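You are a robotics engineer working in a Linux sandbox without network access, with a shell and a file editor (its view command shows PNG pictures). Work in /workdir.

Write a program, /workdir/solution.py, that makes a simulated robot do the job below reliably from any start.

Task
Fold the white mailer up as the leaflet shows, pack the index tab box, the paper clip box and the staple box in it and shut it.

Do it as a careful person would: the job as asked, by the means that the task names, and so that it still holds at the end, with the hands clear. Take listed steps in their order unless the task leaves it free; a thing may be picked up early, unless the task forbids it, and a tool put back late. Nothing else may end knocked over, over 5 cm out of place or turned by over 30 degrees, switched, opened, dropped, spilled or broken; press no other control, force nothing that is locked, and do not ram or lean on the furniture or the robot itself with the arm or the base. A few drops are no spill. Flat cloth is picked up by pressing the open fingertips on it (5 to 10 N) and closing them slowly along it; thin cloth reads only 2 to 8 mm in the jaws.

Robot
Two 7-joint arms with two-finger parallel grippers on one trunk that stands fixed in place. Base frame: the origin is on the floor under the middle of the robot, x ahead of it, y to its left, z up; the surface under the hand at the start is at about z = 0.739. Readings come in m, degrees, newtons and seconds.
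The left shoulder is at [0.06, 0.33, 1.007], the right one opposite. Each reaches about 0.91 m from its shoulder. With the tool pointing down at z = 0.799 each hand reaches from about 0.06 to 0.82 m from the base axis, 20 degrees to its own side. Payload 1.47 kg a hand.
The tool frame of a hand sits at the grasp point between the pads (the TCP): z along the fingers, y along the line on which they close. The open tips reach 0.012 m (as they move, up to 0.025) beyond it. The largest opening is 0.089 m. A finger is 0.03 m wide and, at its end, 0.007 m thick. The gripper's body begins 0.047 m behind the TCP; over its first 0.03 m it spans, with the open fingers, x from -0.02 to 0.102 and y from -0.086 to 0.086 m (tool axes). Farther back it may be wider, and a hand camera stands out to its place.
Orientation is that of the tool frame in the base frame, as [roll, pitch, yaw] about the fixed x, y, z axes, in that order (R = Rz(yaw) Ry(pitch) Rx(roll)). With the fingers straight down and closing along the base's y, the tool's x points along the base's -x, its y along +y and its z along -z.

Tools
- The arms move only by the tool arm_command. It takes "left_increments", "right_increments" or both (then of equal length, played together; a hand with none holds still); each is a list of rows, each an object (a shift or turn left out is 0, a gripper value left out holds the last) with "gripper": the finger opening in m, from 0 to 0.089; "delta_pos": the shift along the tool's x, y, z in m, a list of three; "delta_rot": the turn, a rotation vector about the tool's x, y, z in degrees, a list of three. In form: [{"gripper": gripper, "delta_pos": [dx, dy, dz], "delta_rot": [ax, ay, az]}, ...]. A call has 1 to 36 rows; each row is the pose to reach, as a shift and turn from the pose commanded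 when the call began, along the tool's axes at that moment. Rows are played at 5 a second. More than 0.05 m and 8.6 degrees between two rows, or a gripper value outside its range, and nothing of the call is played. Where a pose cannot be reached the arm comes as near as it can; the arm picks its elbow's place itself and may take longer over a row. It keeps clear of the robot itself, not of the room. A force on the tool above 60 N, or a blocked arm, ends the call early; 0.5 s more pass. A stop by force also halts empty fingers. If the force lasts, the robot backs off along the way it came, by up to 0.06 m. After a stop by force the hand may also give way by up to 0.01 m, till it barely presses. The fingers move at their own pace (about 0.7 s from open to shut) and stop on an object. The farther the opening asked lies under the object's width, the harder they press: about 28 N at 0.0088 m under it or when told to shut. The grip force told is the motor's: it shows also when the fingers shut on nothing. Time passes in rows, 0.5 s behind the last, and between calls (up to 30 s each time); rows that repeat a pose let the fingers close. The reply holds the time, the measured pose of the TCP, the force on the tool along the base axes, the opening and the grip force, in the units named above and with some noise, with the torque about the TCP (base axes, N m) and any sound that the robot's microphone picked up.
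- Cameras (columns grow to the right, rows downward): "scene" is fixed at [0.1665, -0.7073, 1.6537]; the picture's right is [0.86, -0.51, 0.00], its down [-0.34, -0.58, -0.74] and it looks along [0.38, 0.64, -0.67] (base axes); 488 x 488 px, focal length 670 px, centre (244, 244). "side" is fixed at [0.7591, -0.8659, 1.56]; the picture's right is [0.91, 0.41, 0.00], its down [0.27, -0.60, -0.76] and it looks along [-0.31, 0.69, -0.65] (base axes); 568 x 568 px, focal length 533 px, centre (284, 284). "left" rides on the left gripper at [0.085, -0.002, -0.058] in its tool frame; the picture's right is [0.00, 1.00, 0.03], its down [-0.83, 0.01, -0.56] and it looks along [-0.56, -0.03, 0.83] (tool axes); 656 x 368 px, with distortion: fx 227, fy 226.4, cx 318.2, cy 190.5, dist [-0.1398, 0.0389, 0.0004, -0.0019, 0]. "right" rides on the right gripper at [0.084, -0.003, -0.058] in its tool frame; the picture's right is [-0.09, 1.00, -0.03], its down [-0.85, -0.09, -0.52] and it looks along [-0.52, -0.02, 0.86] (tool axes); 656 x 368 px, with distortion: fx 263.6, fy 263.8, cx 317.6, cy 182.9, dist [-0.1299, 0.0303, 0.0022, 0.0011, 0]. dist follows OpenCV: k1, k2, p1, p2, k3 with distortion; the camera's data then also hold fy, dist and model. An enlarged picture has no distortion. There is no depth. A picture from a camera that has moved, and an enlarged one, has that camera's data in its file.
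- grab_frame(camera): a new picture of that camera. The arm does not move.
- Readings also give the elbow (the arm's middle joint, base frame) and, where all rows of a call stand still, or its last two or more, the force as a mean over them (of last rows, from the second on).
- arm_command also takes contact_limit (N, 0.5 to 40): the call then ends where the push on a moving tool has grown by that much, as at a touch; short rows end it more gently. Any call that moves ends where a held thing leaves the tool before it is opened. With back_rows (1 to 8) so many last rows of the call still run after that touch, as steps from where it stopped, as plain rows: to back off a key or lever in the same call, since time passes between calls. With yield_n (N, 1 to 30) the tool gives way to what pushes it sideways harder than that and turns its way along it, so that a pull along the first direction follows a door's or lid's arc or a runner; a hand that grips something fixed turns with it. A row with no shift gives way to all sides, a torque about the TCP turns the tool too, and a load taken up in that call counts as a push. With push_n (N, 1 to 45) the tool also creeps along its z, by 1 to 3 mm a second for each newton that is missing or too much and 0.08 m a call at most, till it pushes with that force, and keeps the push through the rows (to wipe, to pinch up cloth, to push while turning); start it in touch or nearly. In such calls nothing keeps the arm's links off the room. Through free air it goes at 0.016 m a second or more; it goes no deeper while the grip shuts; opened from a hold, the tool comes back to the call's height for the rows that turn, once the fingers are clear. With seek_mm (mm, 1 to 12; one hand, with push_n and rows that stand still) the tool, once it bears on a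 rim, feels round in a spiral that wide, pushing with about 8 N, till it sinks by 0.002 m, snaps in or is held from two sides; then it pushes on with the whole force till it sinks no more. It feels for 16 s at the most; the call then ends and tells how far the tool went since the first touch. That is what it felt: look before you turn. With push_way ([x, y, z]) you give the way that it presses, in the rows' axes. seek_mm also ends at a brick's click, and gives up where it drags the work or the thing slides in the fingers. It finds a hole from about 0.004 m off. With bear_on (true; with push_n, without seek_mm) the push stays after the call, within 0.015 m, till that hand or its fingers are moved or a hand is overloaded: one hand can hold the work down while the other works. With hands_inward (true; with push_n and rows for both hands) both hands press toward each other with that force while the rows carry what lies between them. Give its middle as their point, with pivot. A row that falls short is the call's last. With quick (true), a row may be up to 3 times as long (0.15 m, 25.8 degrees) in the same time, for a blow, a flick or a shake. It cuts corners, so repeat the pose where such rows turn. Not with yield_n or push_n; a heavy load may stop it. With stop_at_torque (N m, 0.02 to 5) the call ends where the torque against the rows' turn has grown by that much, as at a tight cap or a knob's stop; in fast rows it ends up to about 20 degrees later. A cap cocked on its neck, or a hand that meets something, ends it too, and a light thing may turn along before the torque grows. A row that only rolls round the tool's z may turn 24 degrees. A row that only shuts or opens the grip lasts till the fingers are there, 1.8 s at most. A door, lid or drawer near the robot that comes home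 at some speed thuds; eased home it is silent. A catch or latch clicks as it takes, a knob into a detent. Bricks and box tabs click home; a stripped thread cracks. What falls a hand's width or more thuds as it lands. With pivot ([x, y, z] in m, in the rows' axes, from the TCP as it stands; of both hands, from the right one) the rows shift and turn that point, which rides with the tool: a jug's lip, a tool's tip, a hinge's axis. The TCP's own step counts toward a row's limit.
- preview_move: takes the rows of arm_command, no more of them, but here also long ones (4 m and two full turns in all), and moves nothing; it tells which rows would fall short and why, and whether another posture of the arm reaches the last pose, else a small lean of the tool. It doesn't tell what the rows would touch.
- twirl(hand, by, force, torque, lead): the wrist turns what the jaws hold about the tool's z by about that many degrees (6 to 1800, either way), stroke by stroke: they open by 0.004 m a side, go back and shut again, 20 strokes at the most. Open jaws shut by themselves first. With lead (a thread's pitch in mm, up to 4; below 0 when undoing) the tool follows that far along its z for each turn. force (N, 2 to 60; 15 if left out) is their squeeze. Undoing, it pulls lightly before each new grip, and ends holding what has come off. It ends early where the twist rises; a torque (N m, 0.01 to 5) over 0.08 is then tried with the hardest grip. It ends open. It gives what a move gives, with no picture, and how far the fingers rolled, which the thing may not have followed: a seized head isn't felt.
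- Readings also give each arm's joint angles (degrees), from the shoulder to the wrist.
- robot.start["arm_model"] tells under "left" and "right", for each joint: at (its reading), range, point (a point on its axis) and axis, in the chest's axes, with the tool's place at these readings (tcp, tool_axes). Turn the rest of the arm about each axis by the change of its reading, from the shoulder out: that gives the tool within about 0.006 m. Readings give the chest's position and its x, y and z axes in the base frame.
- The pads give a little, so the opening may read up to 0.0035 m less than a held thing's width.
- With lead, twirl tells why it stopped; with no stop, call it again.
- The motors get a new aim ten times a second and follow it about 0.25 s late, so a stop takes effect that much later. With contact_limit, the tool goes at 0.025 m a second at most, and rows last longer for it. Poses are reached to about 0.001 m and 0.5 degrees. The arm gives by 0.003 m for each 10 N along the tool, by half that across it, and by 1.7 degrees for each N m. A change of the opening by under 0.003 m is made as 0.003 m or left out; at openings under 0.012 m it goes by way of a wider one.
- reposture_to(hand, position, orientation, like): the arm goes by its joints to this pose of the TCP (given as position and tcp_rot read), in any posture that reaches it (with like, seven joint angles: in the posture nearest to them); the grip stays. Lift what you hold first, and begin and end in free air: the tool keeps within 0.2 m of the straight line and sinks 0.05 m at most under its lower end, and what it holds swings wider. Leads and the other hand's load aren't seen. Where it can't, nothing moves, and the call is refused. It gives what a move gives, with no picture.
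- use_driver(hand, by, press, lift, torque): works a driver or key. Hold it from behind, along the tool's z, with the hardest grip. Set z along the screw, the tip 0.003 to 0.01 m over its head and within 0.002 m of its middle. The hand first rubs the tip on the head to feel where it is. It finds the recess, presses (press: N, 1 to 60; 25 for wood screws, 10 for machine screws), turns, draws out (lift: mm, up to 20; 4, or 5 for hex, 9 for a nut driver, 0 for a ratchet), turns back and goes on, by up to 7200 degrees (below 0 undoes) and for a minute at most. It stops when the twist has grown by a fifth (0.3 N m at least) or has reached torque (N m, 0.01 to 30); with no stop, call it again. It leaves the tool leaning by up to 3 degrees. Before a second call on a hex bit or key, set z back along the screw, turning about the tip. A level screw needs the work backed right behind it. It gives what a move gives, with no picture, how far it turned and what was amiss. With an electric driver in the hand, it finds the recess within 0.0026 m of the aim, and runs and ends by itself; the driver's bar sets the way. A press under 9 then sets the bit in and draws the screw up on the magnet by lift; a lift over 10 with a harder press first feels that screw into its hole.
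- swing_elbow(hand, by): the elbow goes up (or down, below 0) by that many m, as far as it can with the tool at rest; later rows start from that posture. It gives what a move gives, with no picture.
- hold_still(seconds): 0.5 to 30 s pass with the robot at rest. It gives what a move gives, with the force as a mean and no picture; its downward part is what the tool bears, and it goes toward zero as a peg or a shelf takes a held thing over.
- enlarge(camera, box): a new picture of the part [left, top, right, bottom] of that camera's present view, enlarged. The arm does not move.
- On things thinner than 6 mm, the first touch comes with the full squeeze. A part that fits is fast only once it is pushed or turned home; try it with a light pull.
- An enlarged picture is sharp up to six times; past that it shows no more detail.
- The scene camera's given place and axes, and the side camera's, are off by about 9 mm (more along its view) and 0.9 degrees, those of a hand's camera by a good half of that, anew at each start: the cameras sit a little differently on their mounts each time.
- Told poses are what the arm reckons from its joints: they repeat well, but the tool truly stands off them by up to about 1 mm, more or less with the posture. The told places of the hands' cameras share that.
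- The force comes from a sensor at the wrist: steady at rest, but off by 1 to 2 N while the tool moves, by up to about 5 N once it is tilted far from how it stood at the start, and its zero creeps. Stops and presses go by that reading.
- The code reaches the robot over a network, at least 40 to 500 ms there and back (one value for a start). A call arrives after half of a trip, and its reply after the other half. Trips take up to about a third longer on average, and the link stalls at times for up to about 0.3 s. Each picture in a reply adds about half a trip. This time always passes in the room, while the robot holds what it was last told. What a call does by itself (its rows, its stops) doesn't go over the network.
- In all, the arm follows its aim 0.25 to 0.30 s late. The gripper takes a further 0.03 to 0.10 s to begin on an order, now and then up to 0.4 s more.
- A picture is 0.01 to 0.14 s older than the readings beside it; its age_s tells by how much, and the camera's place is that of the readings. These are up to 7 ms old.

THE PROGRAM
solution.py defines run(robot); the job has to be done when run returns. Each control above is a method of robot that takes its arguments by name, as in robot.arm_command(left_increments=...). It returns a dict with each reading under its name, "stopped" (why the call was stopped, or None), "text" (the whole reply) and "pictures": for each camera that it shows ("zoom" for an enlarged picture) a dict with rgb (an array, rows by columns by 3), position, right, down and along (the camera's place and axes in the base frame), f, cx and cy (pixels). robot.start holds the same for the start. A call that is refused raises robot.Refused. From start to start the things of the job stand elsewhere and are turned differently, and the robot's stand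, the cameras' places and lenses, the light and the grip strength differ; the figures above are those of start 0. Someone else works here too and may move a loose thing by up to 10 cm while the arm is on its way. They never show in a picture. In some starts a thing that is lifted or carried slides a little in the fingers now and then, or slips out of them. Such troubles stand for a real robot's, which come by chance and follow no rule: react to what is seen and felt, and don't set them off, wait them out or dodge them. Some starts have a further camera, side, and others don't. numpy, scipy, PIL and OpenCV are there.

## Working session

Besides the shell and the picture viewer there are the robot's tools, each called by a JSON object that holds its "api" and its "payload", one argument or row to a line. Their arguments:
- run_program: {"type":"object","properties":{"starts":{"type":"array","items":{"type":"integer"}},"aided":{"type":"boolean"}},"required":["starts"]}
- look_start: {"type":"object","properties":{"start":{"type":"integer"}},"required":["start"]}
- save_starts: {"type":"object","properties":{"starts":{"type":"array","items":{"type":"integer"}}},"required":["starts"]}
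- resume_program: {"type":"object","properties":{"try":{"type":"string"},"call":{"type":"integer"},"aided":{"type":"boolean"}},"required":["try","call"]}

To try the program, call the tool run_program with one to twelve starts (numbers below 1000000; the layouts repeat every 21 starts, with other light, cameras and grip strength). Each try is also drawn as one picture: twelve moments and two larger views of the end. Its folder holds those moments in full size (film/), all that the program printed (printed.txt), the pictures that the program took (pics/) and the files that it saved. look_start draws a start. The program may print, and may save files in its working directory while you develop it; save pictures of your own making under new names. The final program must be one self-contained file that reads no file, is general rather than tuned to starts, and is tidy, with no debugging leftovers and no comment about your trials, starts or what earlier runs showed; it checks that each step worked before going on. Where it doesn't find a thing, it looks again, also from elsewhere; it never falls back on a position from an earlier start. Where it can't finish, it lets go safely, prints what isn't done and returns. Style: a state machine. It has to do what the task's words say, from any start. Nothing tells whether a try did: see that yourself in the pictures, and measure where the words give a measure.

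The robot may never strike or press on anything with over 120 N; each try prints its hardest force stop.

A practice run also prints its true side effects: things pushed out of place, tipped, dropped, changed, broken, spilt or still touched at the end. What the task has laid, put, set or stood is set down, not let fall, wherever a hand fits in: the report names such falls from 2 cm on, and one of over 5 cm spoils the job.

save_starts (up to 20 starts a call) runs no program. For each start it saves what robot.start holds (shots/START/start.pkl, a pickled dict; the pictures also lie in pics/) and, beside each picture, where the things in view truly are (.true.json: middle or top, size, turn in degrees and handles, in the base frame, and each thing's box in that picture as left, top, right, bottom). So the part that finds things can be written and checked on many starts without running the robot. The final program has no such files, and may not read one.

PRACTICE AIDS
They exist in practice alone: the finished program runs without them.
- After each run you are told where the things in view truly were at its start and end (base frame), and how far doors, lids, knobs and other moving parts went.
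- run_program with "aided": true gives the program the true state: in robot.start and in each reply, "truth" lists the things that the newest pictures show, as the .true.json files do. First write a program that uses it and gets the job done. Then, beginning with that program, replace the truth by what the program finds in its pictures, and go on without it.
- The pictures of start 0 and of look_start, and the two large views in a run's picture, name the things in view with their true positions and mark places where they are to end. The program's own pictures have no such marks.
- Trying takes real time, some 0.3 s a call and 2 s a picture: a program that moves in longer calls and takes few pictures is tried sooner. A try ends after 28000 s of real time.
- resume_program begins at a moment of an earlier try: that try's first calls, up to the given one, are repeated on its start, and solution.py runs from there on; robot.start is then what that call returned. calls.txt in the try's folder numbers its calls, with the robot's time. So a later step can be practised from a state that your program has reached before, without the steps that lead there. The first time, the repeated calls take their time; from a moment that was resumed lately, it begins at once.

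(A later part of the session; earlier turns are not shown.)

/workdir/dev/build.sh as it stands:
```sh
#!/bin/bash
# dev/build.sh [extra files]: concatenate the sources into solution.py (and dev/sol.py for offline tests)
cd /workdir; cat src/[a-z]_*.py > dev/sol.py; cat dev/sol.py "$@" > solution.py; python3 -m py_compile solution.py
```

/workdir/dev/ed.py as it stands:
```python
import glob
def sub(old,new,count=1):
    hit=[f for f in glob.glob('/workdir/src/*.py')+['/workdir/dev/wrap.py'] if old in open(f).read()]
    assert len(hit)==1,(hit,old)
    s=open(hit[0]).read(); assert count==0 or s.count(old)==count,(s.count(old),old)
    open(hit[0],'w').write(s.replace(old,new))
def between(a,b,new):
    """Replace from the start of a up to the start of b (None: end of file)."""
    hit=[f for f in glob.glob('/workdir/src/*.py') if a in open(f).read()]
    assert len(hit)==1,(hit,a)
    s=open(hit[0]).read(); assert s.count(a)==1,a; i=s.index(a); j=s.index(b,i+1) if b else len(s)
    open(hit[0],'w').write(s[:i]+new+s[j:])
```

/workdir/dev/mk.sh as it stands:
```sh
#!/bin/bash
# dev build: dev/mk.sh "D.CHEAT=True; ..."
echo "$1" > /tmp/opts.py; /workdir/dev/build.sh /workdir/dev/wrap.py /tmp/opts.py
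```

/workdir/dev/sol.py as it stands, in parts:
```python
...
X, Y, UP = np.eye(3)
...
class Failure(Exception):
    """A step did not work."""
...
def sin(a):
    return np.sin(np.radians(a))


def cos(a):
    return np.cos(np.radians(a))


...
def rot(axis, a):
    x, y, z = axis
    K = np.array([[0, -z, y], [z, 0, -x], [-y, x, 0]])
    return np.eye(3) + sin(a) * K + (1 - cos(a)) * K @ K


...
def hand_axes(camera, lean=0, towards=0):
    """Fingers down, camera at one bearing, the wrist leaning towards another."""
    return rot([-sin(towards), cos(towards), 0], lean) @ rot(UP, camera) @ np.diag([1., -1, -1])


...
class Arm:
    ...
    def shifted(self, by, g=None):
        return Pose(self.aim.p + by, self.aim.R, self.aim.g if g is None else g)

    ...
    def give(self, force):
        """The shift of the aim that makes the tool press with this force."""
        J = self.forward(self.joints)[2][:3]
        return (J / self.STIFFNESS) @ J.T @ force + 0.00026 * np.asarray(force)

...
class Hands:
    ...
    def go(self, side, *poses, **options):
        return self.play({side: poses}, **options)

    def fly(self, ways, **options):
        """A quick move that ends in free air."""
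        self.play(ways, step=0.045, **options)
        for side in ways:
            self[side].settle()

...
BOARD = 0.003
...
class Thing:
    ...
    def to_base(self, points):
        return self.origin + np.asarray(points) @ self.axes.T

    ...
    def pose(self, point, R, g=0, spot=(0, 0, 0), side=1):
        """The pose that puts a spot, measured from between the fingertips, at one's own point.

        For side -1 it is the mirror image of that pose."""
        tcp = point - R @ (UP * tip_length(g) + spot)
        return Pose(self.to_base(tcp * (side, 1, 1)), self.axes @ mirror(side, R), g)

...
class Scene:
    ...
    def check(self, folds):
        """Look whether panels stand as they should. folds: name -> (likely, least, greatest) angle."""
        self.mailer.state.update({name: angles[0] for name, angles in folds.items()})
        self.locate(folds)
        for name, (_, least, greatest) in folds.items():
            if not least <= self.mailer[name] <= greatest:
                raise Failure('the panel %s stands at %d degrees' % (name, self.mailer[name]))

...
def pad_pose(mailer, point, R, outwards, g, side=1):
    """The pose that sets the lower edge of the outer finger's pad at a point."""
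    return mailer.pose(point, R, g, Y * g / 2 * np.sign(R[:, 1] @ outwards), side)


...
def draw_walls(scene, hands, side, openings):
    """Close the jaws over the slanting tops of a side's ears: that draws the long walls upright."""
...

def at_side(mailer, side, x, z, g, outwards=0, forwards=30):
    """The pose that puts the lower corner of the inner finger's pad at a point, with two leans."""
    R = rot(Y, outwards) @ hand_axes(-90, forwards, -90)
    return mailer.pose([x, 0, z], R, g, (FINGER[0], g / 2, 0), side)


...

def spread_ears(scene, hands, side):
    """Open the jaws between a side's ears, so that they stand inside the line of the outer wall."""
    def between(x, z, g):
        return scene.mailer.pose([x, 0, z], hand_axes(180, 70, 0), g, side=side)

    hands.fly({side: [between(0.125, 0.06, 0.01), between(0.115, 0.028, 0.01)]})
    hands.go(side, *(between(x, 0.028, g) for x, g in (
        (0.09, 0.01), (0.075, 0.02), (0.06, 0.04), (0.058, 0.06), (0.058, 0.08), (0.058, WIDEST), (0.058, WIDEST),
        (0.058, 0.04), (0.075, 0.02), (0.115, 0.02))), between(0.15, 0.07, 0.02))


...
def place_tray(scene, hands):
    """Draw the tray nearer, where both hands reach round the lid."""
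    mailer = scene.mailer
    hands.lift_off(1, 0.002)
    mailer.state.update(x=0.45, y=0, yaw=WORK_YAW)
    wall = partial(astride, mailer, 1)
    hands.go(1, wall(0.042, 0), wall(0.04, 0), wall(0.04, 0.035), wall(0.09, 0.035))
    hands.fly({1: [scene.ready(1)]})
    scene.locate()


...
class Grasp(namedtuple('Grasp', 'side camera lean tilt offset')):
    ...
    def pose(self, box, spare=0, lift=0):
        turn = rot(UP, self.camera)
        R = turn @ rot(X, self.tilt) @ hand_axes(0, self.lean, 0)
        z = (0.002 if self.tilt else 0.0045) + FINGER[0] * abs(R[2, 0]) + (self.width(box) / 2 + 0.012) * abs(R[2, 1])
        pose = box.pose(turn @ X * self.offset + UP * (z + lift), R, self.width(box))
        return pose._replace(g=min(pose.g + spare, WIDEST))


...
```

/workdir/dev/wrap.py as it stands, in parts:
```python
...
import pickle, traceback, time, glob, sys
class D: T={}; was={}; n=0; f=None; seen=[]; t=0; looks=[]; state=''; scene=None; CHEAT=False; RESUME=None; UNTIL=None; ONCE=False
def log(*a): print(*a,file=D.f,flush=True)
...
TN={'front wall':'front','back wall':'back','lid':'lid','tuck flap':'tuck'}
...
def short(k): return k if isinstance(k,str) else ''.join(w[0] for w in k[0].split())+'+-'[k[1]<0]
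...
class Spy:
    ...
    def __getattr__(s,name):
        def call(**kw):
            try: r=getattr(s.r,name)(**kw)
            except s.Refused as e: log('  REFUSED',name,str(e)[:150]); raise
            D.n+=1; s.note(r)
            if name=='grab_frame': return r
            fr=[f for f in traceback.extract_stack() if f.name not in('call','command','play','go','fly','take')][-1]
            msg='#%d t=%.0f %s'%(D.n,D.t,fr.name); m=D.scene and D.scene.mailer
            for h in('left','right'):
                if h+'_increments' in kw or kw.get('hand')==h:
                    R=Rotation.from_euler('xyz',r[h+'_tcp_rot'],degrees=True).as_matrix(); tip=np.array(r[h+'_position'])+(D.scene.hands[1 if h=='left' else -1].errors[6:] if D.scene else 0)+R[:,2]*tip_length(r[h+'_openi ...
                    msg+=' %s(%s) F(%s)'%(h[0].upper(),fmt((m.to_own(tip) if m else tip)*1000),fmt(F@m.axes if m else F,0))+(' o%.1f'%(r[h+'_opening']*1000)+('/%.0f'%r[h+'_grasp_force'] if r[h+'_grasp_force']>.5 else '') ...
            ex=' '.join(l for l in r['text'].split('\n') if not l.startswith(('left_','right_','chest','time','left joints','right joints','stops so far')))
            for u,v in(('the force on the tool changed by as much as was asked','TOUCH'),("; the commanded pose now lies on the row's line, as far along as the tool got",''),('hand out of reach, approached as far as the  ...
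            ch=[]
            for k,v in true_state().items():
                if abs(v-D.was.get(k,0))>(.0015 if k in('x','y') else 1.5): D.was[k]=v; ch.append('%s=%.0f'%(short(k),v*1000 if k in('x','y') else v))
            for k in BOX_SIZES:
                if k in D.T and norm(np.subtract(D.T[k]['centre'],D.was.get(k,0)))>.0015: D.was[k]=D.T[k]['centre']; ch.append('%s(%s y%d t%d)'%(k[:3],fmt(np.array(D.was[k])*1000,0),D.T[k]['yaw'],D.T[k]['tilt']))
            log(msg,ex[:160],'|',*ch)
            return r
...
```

```bash
cd /workdir && PYTHONPATH=dev python3 - <<'EOF'
from ed import *
between('def at_side(','def spread_ears(','''def at_side(mailer, side, x, z, lean, g):
    """The pose that puts the inner fingertip at a place by a side, with the wrist leaning outwards."""
    return pad_pose(mailer, [x, -0.014, z], rot(Y, lean) @ hand_axes(-90, 7, -90), -X, g, side)


def round_hinge(mailer, side, z, angle, radius, lean=40, g=0):
    """The fingertip at a place about the side's lower or upper hinge, which is at height z."""
    return at_side(mailer, side, 0.093 + radius * cos(angle), z + radius * sin(angle), lean, g)


def roll_pose(mailer, side, angle, lean, radius=0.05):
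    """One finger keeps the outer wall upright while the other holds the inner wall at an angle."""
    top = np.array([0.093, 0.067])
    rim = 90 + np.interp(angle, (180, 225), (55, 80))
    normal, closing = np.array([sin(angle), -cos(angle)]), np.array([-cos(lean), sin(lean)])
    x, z = inner = (top + 0.0065 * np.array([cos(rim), sin(rim)]) + radius * np.array([cos(angle), sin(angle)])
                    + normal * (BOARD / 2 + 0.005 * max(0, -normal @ closing)))
    g = max((inner - top) @ closing + BOARD / 2, (top[0] - x + BOARD / 2) / cos(lean))
    return at_side(mailer, side, x, z, lean, g)


def astride(mailer, side, x, z, g):
    """The jaws across a side wall."""
    return mailer.pose([x, -0.012, z], hand_axes(-90, 7, -90), g, side=side)


def raise_side(scene, hands, side):
    """Take a side up on shut fingers. They keep near its edge, so that only the lowest crease yields."""
    at = partial(round_hinge, scene.mailer, side, 0)
    hands.fly({side: [at(30, 0.17, g=hands[side].aim.g), at(19, 0.187), at(10, 0.18)]})
    hands.go(side, at(3, 0.157), at(2.8, 0.147), at(3, 0.136), at(8.5, 0.1305), at(19, 0.127), at(29, 0.125),
             *(at(angle, 0.122) for angle in range(40, 101, 12)), at(89, 0.091), step=0.014)
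    scene.mailer.state.update({('rim', side): 5, ('inner', side): 22})
    scene.check({('outer', side): (88, 65, 115)})


def lock_side(scene, hands, side):
    """Roll the inner wall over the ears, pinch it upright and press its tabs into their slots."""
    arm, wall = hands[side], partial(astride, scene.mailer, side)
    at = partial(round_hinge, scene.mailer, side, 0.067)
    # only a push close to it folds the first of the two creases on top
    hands.go(side, at(100, 0.017), at(116, 0.018), at(132, 0.018), at(148, 0.019), at(164, 0.02))
    hands.go(side, at(180, 0.021, 32), at(196, 0.023, 22))
    hands.go(side, at(211, 0.026, 15))
    hands.go(side, at(180, 0.028, 14), at(163, 0.04, 13), *(at(155, 0.05, 12, g) for g in np.linspace(0, 0.073, 7)),
             at(165, 0.052, 25, 0.073))
    hands.go(side, *(roll_pose(scene.mailer, side, *key)
                     for key in ((180, 25, 0.048), (198, 12), (210, 8), (225, 4), (240, 0), (252, 0))))
    hands.heard, thickness = '', 0.024
    hands.go(side, wall(0.08, 0.025, 0.034), wall(0.08, 0.011, 0.034))
    for _ in range(7):
        hands.go(side, *[wall(0.0945 - max(thickness - 0.012, 0.0095) / 2, 0.011, 0)] * 2)
        thickness = arm.pose.g
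        hands.go(side, wall(0.0945 - thickness / 2, 0.011, thickness + 0.005))
        if thickness < 0.0105:
            break
    hands.go(side, wall(0.08, 0.013, 0.032), wall(0.072, 0.016, 0.05))
    hands.go(side, wall(0.072, 0.085, 0.05), wall(0.088, 0.085, 0), wall(0.088, 0.071, 0))
    hands.go(side, arm.shifted(arm.give(-UP * 42)), step=0.003)
    hands.go(side, wall(0.088, 0.071, 0), wall(0.088, 0.086, 0))
    scene.mailer.state.update({'front': 90, 'back': 90, ('front ear', side): 90, ('back ear', side): 90,
                               ('outer', side): 90, ('rim', side): 93, ('inner', side): 87})
    if 'click' not in hands.heard:
        raise Failure('the tabs did not click home')


def grip_wall(scene, hands, side, force):
    wall = partial(astride, scene.mailer, side, 0.09)
    hands.go(side, wall(0.085, 0.035), wall(0.04, 0.035), wall(0.04, 0), wall(0.04, 0))
    hands.go(side, hands[side].shifted(hands[side].give(-UP * force)), step=0.005)


''')
sub('''    wall = partial(astride, mailer, 1)
''','''    wall = partial(astride, mailer, 1, 0.09)
''')
EOF
dev/mk.sh "D.CHEAT=True; D.ONCE=True; D.RESUME=('068_start9','lock the first side')"
```

```text
(no output)
```

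{"api": "resume_program", "payload": {
  "try": "068_start9",
  "call": 183,
  "aided": true
}}

```text
start 9: the program ran to its end; ended at 375 s after 42 calls; force stops 0; side effects: starter box left front ear is still touched; starter box left back ear is still touched; picture: runs/073_start9/film.png
truly, at the start (base frame, m): white mailer middle [0.578, -0.143, 0.743], turned 47.0 degrees; index tab box middle [0.784, -0.352, 0.749], turned -36.0 degrees; white mailer inside top [0.575, -0.141, 0.744], turned 47.0 degrees; paper clip box middle [0.814, -0.194, 0.75], turned 1.0 degrees; staple box middle [0.688, 0.257, 0.749], turned 69.0 degrees; white mailer right lid wing middle [0.525, 0.051, 0.743], turned to 0.0 degrees (shut 90.0, open 0.0); white mailer tuck flap middle [0.394, 0.03, 0.743], turned to -0.0 degrees (shut 90.0, open 0.0); white mailer lid middle [0.453, -0.026, 0.743], turned to -0.0 degrees (shut 90.0, open 0.0); white mailer left wall top middle [0.467, -0.261, 0.743], turned to 0.0 degrees (shut 90.0, open 0.0); white mailer left outer wall middle [0.492, -0.235, 0.743], turned to -0.0 degrees (shut 90.0, open 0.0); white mailer right back ear middle [0.594, -0.002, 0.743], turned to 0.0 degrees (shut 90.0, open 0.0); white mailer left inner wall middle [0.443, -0.287, 0.743], turned to 0.0 degrees (shut 90.0, open 0.0); white mailer left back ear middle [0.438, -0.168, 0.743], turned to 0.0 degrees (shut 90.0, open 0.0); white mailer back wall middle [0.515, -0.084, 0.743], turned to -0.0 degrees (shut 90.0, open 0.0); white mailer left front ear middle [0.562, -0.285, 0.743], turned to -0.0 degrees (shut 90.0, open 0.0); white mailer left lid wing middle [0.38, -0.103, 0.743], turned to 0.0 degrees (shut 90.0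, open 0.0)
truly, at the end (base frame, m): white mailer middle [0.578, -0.028, 0.743], turned 86.0 degrees; index tab box middle [0.784, -0.352, 0.749], turned -36.0 degrees; white mailer inside top [0.574, -0.028, 0.744], turned 86.0 degrees; paper clip box middle [0.691, -0.44, 0.75], turned -19.0 degrees; staple box middle [0.688, 0.257, 0.749], turned 69.0 degrees; white mailer left front ear middle [0.601, -0.122, 0.773], turned to 84.9 degrees (shut 90.0, open 0.0); white mailer left back ear middle [0.543, -0.115, 0.773], turned to 92.0 degrees (shut 90.0, open 0.0); white mailer right lid wing middle [0.538, 0.081, 0.86], turned to -1.5 degrees (shut 90.0, open 0.0); white mailer left lid wing middle [0.523, -0.13, 0.86], turned to 0.0 degrees (shut 90.0, open 0.0); white mailer left outer wall middle [0.569, -0.154, 0.743], turned to 0.1 degrees (shut 90.0, open 0.0); white mailer right inner wall middle [0.589, 0.11, 0.792], turned to 36.4 degrees (shut 90.0, open 0.0); white mailer right front ear middle [0.614, 0.059, 0.773], turned to 90.3 degrees (shut 90.0, open 0.0); white mailer right back ear middle [0.556, 0.062, 0.773], turned to 92.7 degrees (shut 90.0, open 0.0); white mailer left wall top middle [0.566, -0.19, 0.743], turned to 0.4 degrees (shut 90.0, open 0.0); white mailer lid middle [0.531, -0.025, 0.86], turned to 0.9 degrees (shut 90.0, open 0.0); white mailer right outer wall middle [0.588, 0.096, 0.751], turned to 14.0 degrees (shut 90.0, open 0.0)
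truly, parts that move: white mailer right lid wing turns from 90 (shut) to 0 (open) degrees: 0 at the start, -2.1 to 1.4 on the way, -1.5 at the end; white mailer tuck flap turns from 90 (shut) to 0 (open) degrees: -0 at the start, -0 to -0 on the way, -0 at the end; white mailer lid turns from 90 (shut) to 0 (open) degrees: -0 at the start, -0 to 2.5 on the way, 0.9 at the end; white mailer left wall top turns from 90 (shut) to 0 (open) degrees: 0 at the start, 0 to 0.4 on the way, 0.4 at the end; white mailer left outer wall turns from 90 (shut) to 0 (open) degrees: -0 at the start, -0.1 to 0.8 on the way, 0.1 at the end; white mailer right back ear turns from 90 (shut) to 0 (open) degrees: 0 at the start, 0 to 108.9 on the way, 92.7 at the end; white mailer left inner wall turns from 90 (shut) to 0 (open) degrees: 0 at the start, 0 to 0 on the way, -0 at the end; white mailer left back ear turns from 90 (shut) to 0 (open) degrees: 0 at the start, 0 to 97.3 on the way, 92 at the end
```

```bash
cd /workdir && cut -c1-190 runs/073_start9/log.txt | tail -32
```

```text
#195 t=324 pry L(200.3 -25.8 1.9) F(8 -1 3) o62.3/5  |
#196 t=325 pry L(200.6 -26.0 3.4) F(7 -1 0) o62.1/4  |
#197 t=326 pry L(198.5 -25.8 17.4) F(8 -1 2) o62.3/5  | i+=7 r+=6
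#198 t=327 pry L(194.3 -26.0 29.6) F(8 -2 3) o62.3/5  | i+=12 r+=12
#199 t=329 pry L(171.3 -25.8 58.2) F(5 -1 5) o62.1/3  | i+=44
#200 t=331 pry L(210.4 -25.1 59.0) F(-0 0 0) o60.0  | i+=19 r+=1
  look1 0.83 err(-0.0 0.1 -0.2) w-=-7/0
  check i+=20 err(-0.0 0.1 -0.2) w-=-7/0
#203 t=334 lift_off R(-144.6 -0.7 34.8) F(-1 -0 -1)  |
#204 t=338 draw_walls R(-75.4 0.1 93.4) F(-1 -0 -1) o78.0  | lid=2
  look2 0.84 err(0.6 -0.4 -0.2) w-=-7/0
#207 t=341 draw_walls R(-76.2 0.1 79.7) F(-1 -1 10) o77.5  | be-=94
#208 t=342 draw_walls R(-75.6 -0.1 76.2) F(-1 -2 9) o52.4  | front=76 back=76
#209 t=345 raise_side L(270.9 -14.3 31.3) F(-0 -0 0)  |
#210 t=350 raise_side L(94.8 -14.3 90.6) F(0 0 1)  | i+=28 r+=5 o+=86
  look3 0.77 err(-0.1 0.7 -0.2) w-=5/0
  check o+=86 err(-0.1 0.7 -0.2) w-=5/0
#213 t=354 draw_walls R(-76.0 0.5 68.0) F(-1 -1 10) o19.6  | fe-=87 be-=96 i+=26 w+=-2
#214 t=356 lock_side L(76.0 -16.0 75.7) F(4 0 6)  | i+=35 r+=50 o+=90
#215 t=357 lock_side L(68.8 -15.2 64.5) F(-1 1 7)  | i+=29 r+=88
#216 t=358 lock_side L(66.8 -14.6 58.2) F(-2 1 7)  | i+=32 r+=98 o+=88
#217 t=361 lock_side L(76.1 -14.5 65.2) F(0 -0 1) o73.1  | i+=36 r+=101 fe+=91 o+=18
#218 t=363 lock_side L(82.0 -15.9 22.8) F(0 -3 3) o25.3  | y=-32 fe-=89 r+=131 fe+=106 front=89 o+=8 be+=109
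#219 t=364 lock_side L(80.0 -12.3 11.6) F(-0 -0 2) o34.5/1  | r+=141 fe+=105 o+=1 be+=105
#220 t=366 lock_side L(88.5 -11.8 11.2) F(0 1 3) o3.7/18  | y=-28 fe-=87 be-=94 i+=73 r+=107 fe+=93 be+=94
#221 t=367 lock_side L(90.2 -11.4 10.0) F(-3 1 1) o8.7/1  | i+=71 r+=110
#222 t=369 lock_side L(72.4 -11.6 15.8) F(-0 0 0) o49.7  | i+=59 r+=116 fe+=100 o+=6 be+=101
#223 t=371 lock_side L(88.9 -12.1 71.2) F(-0 -0 0)  | be-=93
#224 t=374 lock_side L(90.1 -6.8 54.4) F(-0 1 14)  | fe-=85 i+=36 r+=73 o+=14 be+=93
#225 t=375 lock_side L(88.7 -11.8 86.7) F(-0 -0 0)  | fe+=90 lid=1
!! FAILURE lock the first side : the tabs did not click home
== time 375 real 107 cpu 4
```

```bash
cd /workdir && PYTHONPATH=dev python3 - <<'EOF'
from ed import *
between('    hands.go(side, at(100, 0.017)',"    hands.heard, thickness",'''    hands.go(side, at(100, 0.017), at(116, 0.018), at(132, 0.018), at(148, 0.019), at(164, 0.02),
             at(180, 0.021, 32), at(200, 0.024, 20))
    hands.go(side, at(195, 0.036, 4), at(188, 0.05, -14))
    hands.go(side, *(at(188, 0.05, -14, g) for g in np.linspace(0.013, 0.068, 6)))
    hands.go(side, at(188, 0.05, 12, 0.068))
    hands.go(side, *(roll_pose(scene.mailer, side, *key) for key in ((198, 12), (210, 8), (225, 4), (240, 0), (252, 0))))
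''')
EOF
dev/mk.sh "D.CHEAT=True; D.ONCE=True; D.RESUME=('068_start9','lock the first side')"
```

```text
(no output)
```

{"api": "resume_program", "payload": {
  "try": "068_start9",
  "call": 183,
  "aided": true
}}

```text
start 9: the program ran to its end; ended at 377 s after 41 calls; force stops 0; side effects: starter box left front ear is still touched; starter box left back ear is still touched; starter box right side is still touched; starter box right inner is still touched; picture: runs/074_start9/film.png
truly, at the start (base frame, m): white mailer middle [0.578, -0.143, 0.743], turned 47.0 degrees; index tab box middle [0.784, -0.352, 0.749], turned -36.0 degrees; white mailer inside top [0.575, -0.141, 0.744], turned 47.0 degrees; paper clip box middle [0.814, -0.194, 0.75], turned 1.0 degrees; staple box middle [0.688, 0.257, 0.749], turned 69.0 degrees; white mailer right lid wing middle [0.525, 0.051, 0.743], turned to 0.0 degrees (shut 90.0, open 0.0); white mailer tuck flap middle [0.394, 0.03, 0.743], turned to -0.0 degrees (shut 90.0, open 0.0); white mailer lid middle [0.453, -0.026, 0.743], turned to -0.0 degrees (shut 90.0, open 0.0); white mailer left wall top middle [0.467, -0.261, 0.743], turned to 0.0 degrees (shut 90.0, open 0.0); white mailer left outer wall middle [0.492, -0.235, 0.743], turned to -0.0 degrees (shut 90.0, open 0.0); white mailer right back ear middle [0.594, -0.002, 0.743], turned to 0.0 degrees (shut 90.0, open 0.0); white mailer left inner wall middle [0.443, -0.287, 0.743], turned to 0.0 degrees (shut 90.0, open 0.0); white mailer left back ear middle [0.438, -0.168, 0.743], turned to 0.0 degrees (shut 90.0, open 0.0); white mailer back wall middle [0.515, -0.084, 0.743], turned to -0.0 degrees (shut 90.0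, open 0.0); white mailer left front ear middle [0.562, -0.285, 0.743], turned to -0.0 degrees (shut 90.0, open 0.0); white mailer left lid wing middle [0.38, -0.103, 0.743], turned to 0.0 degrees (shut 90.0, open 0.0)
truly, at the end (base frame, m): white mailer middle [0.577, -0.013, 0.772], turned 86.0 degrees; index tab box middle [0.784, -0.352, 0.749], turned -36.0 degrees; white mailer inside top [0.573, -0.013, 0.774], turned 86.0 degrees; paper clip box middle [0.691, -0.44, 0.75], turned -19.0 degrees; staple box middle [0.688, 0.257, 0.749], turned 69.0 degrees; white mailer right wall top middle [0.581, 0.054, 0.864], turned to 35.1 degrees (shut 90.0, open 0.0); white mailer right inner wall middle [0.581, 0.053, 0.834], turned to 130.0 degrees (shut 90.0, open 0.0); white mailer right outer wall middle [0.582, 0.066, 0.831], turned to 90.4 degrees (shut 90.0, open 0.0); white mailer right front ear middle [0.612, 0.062, 0.829], turned to 90.0 degrees (shut 90.0, open 0.0); white mailer right back ear middle [0.552, 0.066, 0.828], turned to 90.0 degrees (shut 90.0, open 0.0); white mailer left front ear middle [0.601, -0.114, 0.774], turned to 78.3 degrees (shut 90.0, open 0.0); white mailer left back ear middle [0.541, -0.109, 0.774], turned to 81.2 degrees (shut 90.0, open 0.0); white mailer left outer wall middle [0.569, -0.134, 0.744], turned to 15.7 degrees (shut 90.0, open 0.0); white mailer left lid wing middle [0.516, -0.145, 0.853], turned to 0.0 degrees (shut 90.0, open 0.0); white mailer left wall top middle [0.567, -0.17, 0.743], turned to 1.6 degrees (shut 90.0, open 0.0); white mailer right lid wing middle [0.529, 0.057, 0.916], turned to -0.3 degrees (shut 90.0, open 0.0)
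truly, parts that move: white mailer right lid wing turns from 90 (shut) to 0 (open) degrees: 0 at the start, -1.4 to 1.4 on the way, -0.3 at the end; white mailer tuck flap turns from 90 (shut) to 0 (open) degrees: -0 at the start, -0 to -0 on the way, -0 at the end; white mailer lid turns from 90 (shut) to 0 (open) degrees: -0 at the start, -0 to 2.5 on the way, 1.5 at the end; white mailer left wall top turns from 90 (shut) to 0 (open) degrees: 0 at the start, 0 to 1.6 on the way, 1.6 at the end; white mailer left outer wall turns from 90 (shut) to 0 (open) degrees: -0 at the start, -0.1 to 15.7 on the way, 15.7 at the end; white mailer right back ear turns from 90 (shut) to 0 (open) degrees: 0 at the start, 0 to 90 on the way, 90 at the end; white mailer left inner wall turns from 90 (shut) to 0 (open) degrees: 0 at the start, 0 to 0 on the way, -0 at the end; white mailer left back ear turns from 90 (shut) to 0 (open) degrees: 0 at the start, 0 to 96.8 on the way, 81.2 at the end
```

```bash
cd /workdir && cut -c1-170 runs/074_start9/log.txt | sed -n '/#213/,$p' | grep -v -E "feel_desk| pry"
```

```text
#213 t=357 lock_side L(67.5 -16.2 65.7) F(-0 -1 9)  | fe-=87 i+=47 r+=68 o+=90
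#214 t=360 lock_side L(42.6 -14.1 60.4) F(-0 -0 1)  | i+=34 r+=70 front=91
#215 t=362 lock_side L(75.0 -14.4 68.1) F(-2 0 2) o68.3/1  | i+=40 r+=74 o+=78
#216 t=363 lock_side L(77.1 -13.9 53.1) F(-0 -0 1) o68.3  |
#217 t=365 lock_side L(82.3 -14.5 22.4) F(0 -1 4) o25.3/2  | i+=88 o+=89
#218 t=366 lock_side L(78.8 -10.3 10.1) F(-2 1 -0) o34.5/1  | i+=84
#219 t=368 lock_side L(88.2 -12.4 10.2) F(-1 -1 1) o9.7/21  | y=-32 fe-=89 be-=97 i+=111 r+=69
#220 t=369 lock_side L(88.7 -11.5 9.9) F(-1 1 -0) o14.7/1  |
#221 t=371 lock_side L(72.2 -11.3 15.4) F(-2 -1 -0) o50.4/1  | i+=86 r+=58 o+=87
#222 t=373 lock_side L(89.0 -11.0 71.1) F(1 1 1) o36.3/19  | y=-10 o-=13 fe-=77 be-=82 i+=119 r+=23
#223 t=376 lock_side L(98.6 -3.4 40.6) F(5 -1 -2) o11.3/21  | x=572 y=-19 yaw=89 o-=4 fe-=75 be-=80 r+=58 o+=90
#224 t=377 lock_side L(90.3 -11.2 84.0) F(1 -1 -6) o17.9/21  | x=577 y=-13 yaw=86 r-=2 o-=16 fe-=78 i+=130 r+=35
!! FAILURE lock the first side : the tabs did not click home
== time 377 real 117 cpu 4
```

```bash
cd /workdir && PYTHONPATH=dev python3 - <<'EOF'
from ed import *
sub("            log(msg,ex[:160],'|',*ch)","            if fr.name in D.FINE: ch=['%s=%.1f'%(short(TN[k]),D.T[k]['now']) for k in D.seen if k in TN and short(TN[k])[0] not in 'wlt']\n            log(msg,ex[:160],'|',*ch)")
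sub("CHEAT=False;","CHEAT=False; FINE=();")
EOF
cat > /tmp/exp.py <<'EOF'
D.CHEAT=True; D.ONCE=True; D.FINE=('lock_side','draw_walls'); D.RESUME=('068_start9','lock the first side')
def snap(hands,scene,tag,pt=(0.09,0,0.06),half=0.075):
    for cam in ('scene','side'):
        try: p=hands.robot.grab_frame(camera=cam)['pictures'][cam]
        except Exception: continue
        d=scene.mailer.to_base(pt)-p['position']; z=d@p['along']; u,v=p['cx']+p['f']*(d@p['right'])/z,p['cy']+p['f']*(d@p['down'])/z; h=half*p['f']/z
        try: q=hands.robot.enlarge(camera=cam,box=[int(u-h),int(v-h),int(u+h),int(v+h)])['pictures']['zoom']
        except Exception: continue
        cv2.imwrite('%s_%s.png'%(tag,cam),q['rgb'][...,::-1])
    for cam in 'left','right': cv2.imwrite('%s_%s.png'%(tag,cam),hands.robot.grab_frame(camera=cam)['pictures'][cam]['rgb'][...,::-1])
def lock_side(scene,hands,side):
    at = partial(round_hinge, scene.mailer, side, 0.067)
    hands.go(side, at(100, 0.017), at(116, 0.018), at(132, 0.018), at(148, 0.019), at(164, 0.02), at(180, 0.021, 32), at(200, 0.024, 20))
    snap(hands,scene,'a')
    hands.go(side, at(200, 0.024, 20))
    draw_walls(scene,hands,-side,(0.0255,))
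    draw_walls(scene,hands,-side,(0.029,))
    hands.go(side, at(211, 0.026, 15))
    raise Failure('stop')
EOF
dev/build.sh dev/wrap.py /tmp/exp.py
```

```text
(no output)
```

{"api": "resume_program", "payload": {
  "try": "068_start9",
  "call": 183,
  "aided": true
}}

```text
start 9: the program ran to its end; ended at 362 s after 41 calls; force stops 0; side effects: starter box left front ear is still touched; starter box left back ear is still touched; starter box right inner is still touched; picture: runs/075_start9/film.png
truly, at the start (base frame, m): white mailer middle [0.578, -0.143, 0.743], turned 47.0 degrees; index tab box middle [0.784, -0.352, 0.749], turned -36.0 degrees; white mailer inside top [0.575, -0.141, 0.744], turned 47.0 degrees; paper clip box middle [0.814, -0.194, 0.75], turned 1.0 degrees; staple box middle [0.688, 0.257, 0.749], turned 69.0 degrees; white mailer right lid wing middle [0.525, 0.051, 0.743], turned to 0.0 degrees (shut 90.0, open 0.0); white mailer tuck flap middle [0.394, 0.03, 0.743], turned to -0.0 degrees (shut 90.0, open 0.0); white mailer lid middle [0.453, -0.026, 0.743], turned to -0.0 degrees (shut 90.0, open 0.0); white mailer left wall top middle [0.467, -0.261, 0.743], turned to 0.0 degrees (shut 90.0, open 0.0); white mailer left outer wall middle [0.492, -0.235, 0.743], turned to -0.0 degrees (shut 90.0, open 0.0); white mailer right back ear middle [0.594, -0.002, 0.743], turned to 0.0 degrees (shut 90.0, open 0.0); white mailer left inner wall middle [0.443, -0.287, 0.743], turned to 0.0 degrees (shut 90.0, open 0.0); white mailer left back ear middle [0.438, -0.168, 0.743], turned to 0.0 degrees (shut 90.0, open 0.0); white mailer back wall middle [0.515, -0.084, 0.743], turned to -0.0 degrees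 (shut 90.0, open 0.0); white mailer left front ear middle [0.562, -0.285, 0.743], turned to -0.0 degrees (shut 90.0, open 0.0); white mailer left lid wing middle [0.38, -0.103, 0.743], turned to 0.0 degrees (shut 90.0, open 0.0)
truly, at the end (base frame, m): white mailer middle [0.579, -0.032, 0.743], turned 85.0 degrees; index tab box middle [0.784, -0.352, 0.749], turned -36.0 degrees; white mailer inside top [0.575, -0.032, 0.744], turned 85.0 degrees; paper clip box middle [0.691, -0.44, 0.75], turned -19.0 degrees; staple box middle [0.688, 0.257, 0.749], turned 69.0 degrees; white mailer right wall top middle [0.586, 0.059, 0.807], turned to 97.3 degrees (shut 90.0, open 0.0); white mailer right inner wall middle [0.584, 0.03, 0.788], turned to 30.2 degrees (shut 90.0, open 0.0); white mailer left back ear middle [0.54, -0.117, 0.775], turned to 95.7 degrees (shut 90.0, open 0.0); white mailer left front ear middle [0.604, -0.125, 0.775], turned to 88.9 degrees (shut 90.0, open 0.0); white mailer right front ear middle [0.618, 0.055, 0.775], turned to 89.3 degrees (shut 90.0, open 0.0); white mailer right outer wall middle [0.586, 0.062, 0.775], turned to 88.3 degrees (shut 90.0, open 0.0); white mailer left lid wing middle [0.513, -0.133, 0.86], turned to 0.0 degrees (shut 90.0, open 0.0); white mailer left outer wall middle [0.569, -0.158, 0.743], turned to 0.7 degrees (shut 90.0, open 0.0); white mailer right lid wing middle [0.53, 0.078, 0.86], turned to -1.5 degrees (shut 90.0, open 0.0); white mailer left wall top middle [0.566, -0.194, 0.743], turned to 0.4 degrees (shut 90.0, open 0.0); white mailer front wall middle [0.635, -0.037, 0.775], turned to 85.6 degrees (shut 90.0, open 0.0)
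truly, parts that move: white mailer right lid wing turns from 90 (shut) to 0 (open) degrees: 0 at the start, -1.5 to 1.4 on the way, -1.5 at the end; white mailer tuck flap turns from 90 (shut) to 0 (open) degrees: -0 at the start, -0 to -0 on the way, -0 at the end; white mailer lid turns from 90 (shut) to 0 (open) degrees: -0 at the start, -0 to 2.5 on the way, 1.3 at the end; white mailer left wall top turns from 90 (shut) to 0 (open) degrees: 0 at the start, 0 to 0.4 on the way, 0.4 at the end; white mailer left outer wall turns from 90 (shut) to 0 (open) degrees: -0 at the start, -0.1 to 0.8 on the way, 0.7 at the end; white mailer right back ear turns from 90 (shut) to 0 (open) degrees: 0 at the start, 0 to 90 on the way, 89.4 at the end; white mailer left inner wall turns from 90 (shut) to 0 (open) degrees: 0 at the start, 0 to 0 on the way, -0 at the end; white mailer left back ear turns from 90 (shut) to 0 (open) degrees: 0 at the start, 0 to 96.5 on the way, 95.7 at the end
```

```bash
cd /workdir && cut -c1-220 runs/075_start9/log.txt | sed -n '/#207/,$p' | grep -v -E "feel_desk| pry"; ls runs/075_start9/*.png
```

```text
#207 t=340 draw_walls R(-75.9 0.1 79.5) F(-2 -1 10) o77.5  | fe-=85.0 be-=93.6 i+=17.9 o-=0.0 r+=0.7 r-=0.4 o+=0.1 front=65.5 back=63.9 fe+=88.9 i-=-0.0
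#208 t=342 draw_walls R(-75.1 0.1 76.2) F(-1 -2 9) o52.4  | fe-=86.8 be-=94.9 i+=17.9 o-=0.0 r+=0.7 r-=0.4 o+=0.1 front=76.7 back=75.8 i-=-0.0 fe+=88.9
#209 t=344 raise_side L(270.4 -14.4 30.9) F(-0 -0 1)  |
#210 t=350 raise_side L(94.7 -14.0 90.4) F(0 0 1)  | fe-=88 i+=25 r+=5 o+=85
  look3 0.76 err(-0.7 1.3 0.1) fe+=96/89 fe-=84/88 w-=7/0
  check o+=86 err(-0.7 1.3 0.1) fe+=96/89 fe-=84/88 w-=7/0
#213 t=354 draw_walls R(-75.7 0.1 68.1) F(-2 -1 9) o20.0  | i+=23.3 r+=4.3 be-=95.6 fe-=87.6 o-=0.8 o+=85.9 fe+=89.2 be+=90.0 r-=0.4
#214 t=356 lock_side L(67.6 -14.8 62.2) F(-1 1 6)  | r+=95.9 i+=26.1 fe-=89.0 be-=96.5 o+=88.1 fe+=90.1 be+=89.4 o-=0.7 r-=0.4
#216 t=356 snap 7.18 times; it has an f, cx and cy of its own |
#218 t=356 snap 8.48 times; it has an f, cx and cy of its own | front=89
#221 t=359 lock_side L(67.6 -14.7 62.2) F(-1 1 5)  | r+=95.9 i+=26.1 fe-=89.0 be-=96.4 o+=88.1 fe+=90.1 o-=0.7 r-=0.4 front=88.8
#222 t=360 draw_walls R(-76.1 0.3 69.3) F(-2 -1 10) o24.8  | r+=95.9 i+=26.1 be-=95.5 fe-=88.6 fe+=89.5 o+=88.0 o-=0.7 r-=0.4 front=86.7
#223 t=361 draw_walls R(-76.1 0.5 70.0) F(-2 -2 8) o27.6  | r+=95.9 i+=26.1 be-=95.5 fe-=88.6 fe+=89.2 o+=88.0 o-=0.7 r-=0.4 front=85.7
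#224 t=362 lock_side L(66.6 -15.0 59.0) F(-2 2 9)  | r+=97.3 i+=30.2 be-=95.8 fe-=88.9 fe+=89.4 o+=88.3 o-=0.7 r-=0.4 front=85.6
!! FAILURE lock the first side : stop
== time 362 real 83 cpu 4
runs/075_start9/a_left.png
runs/075_start9/a_right.png
runs/075_start9/a_scene.png
runs/075_start9/a_side.png
runs/075_start9/film.png
```

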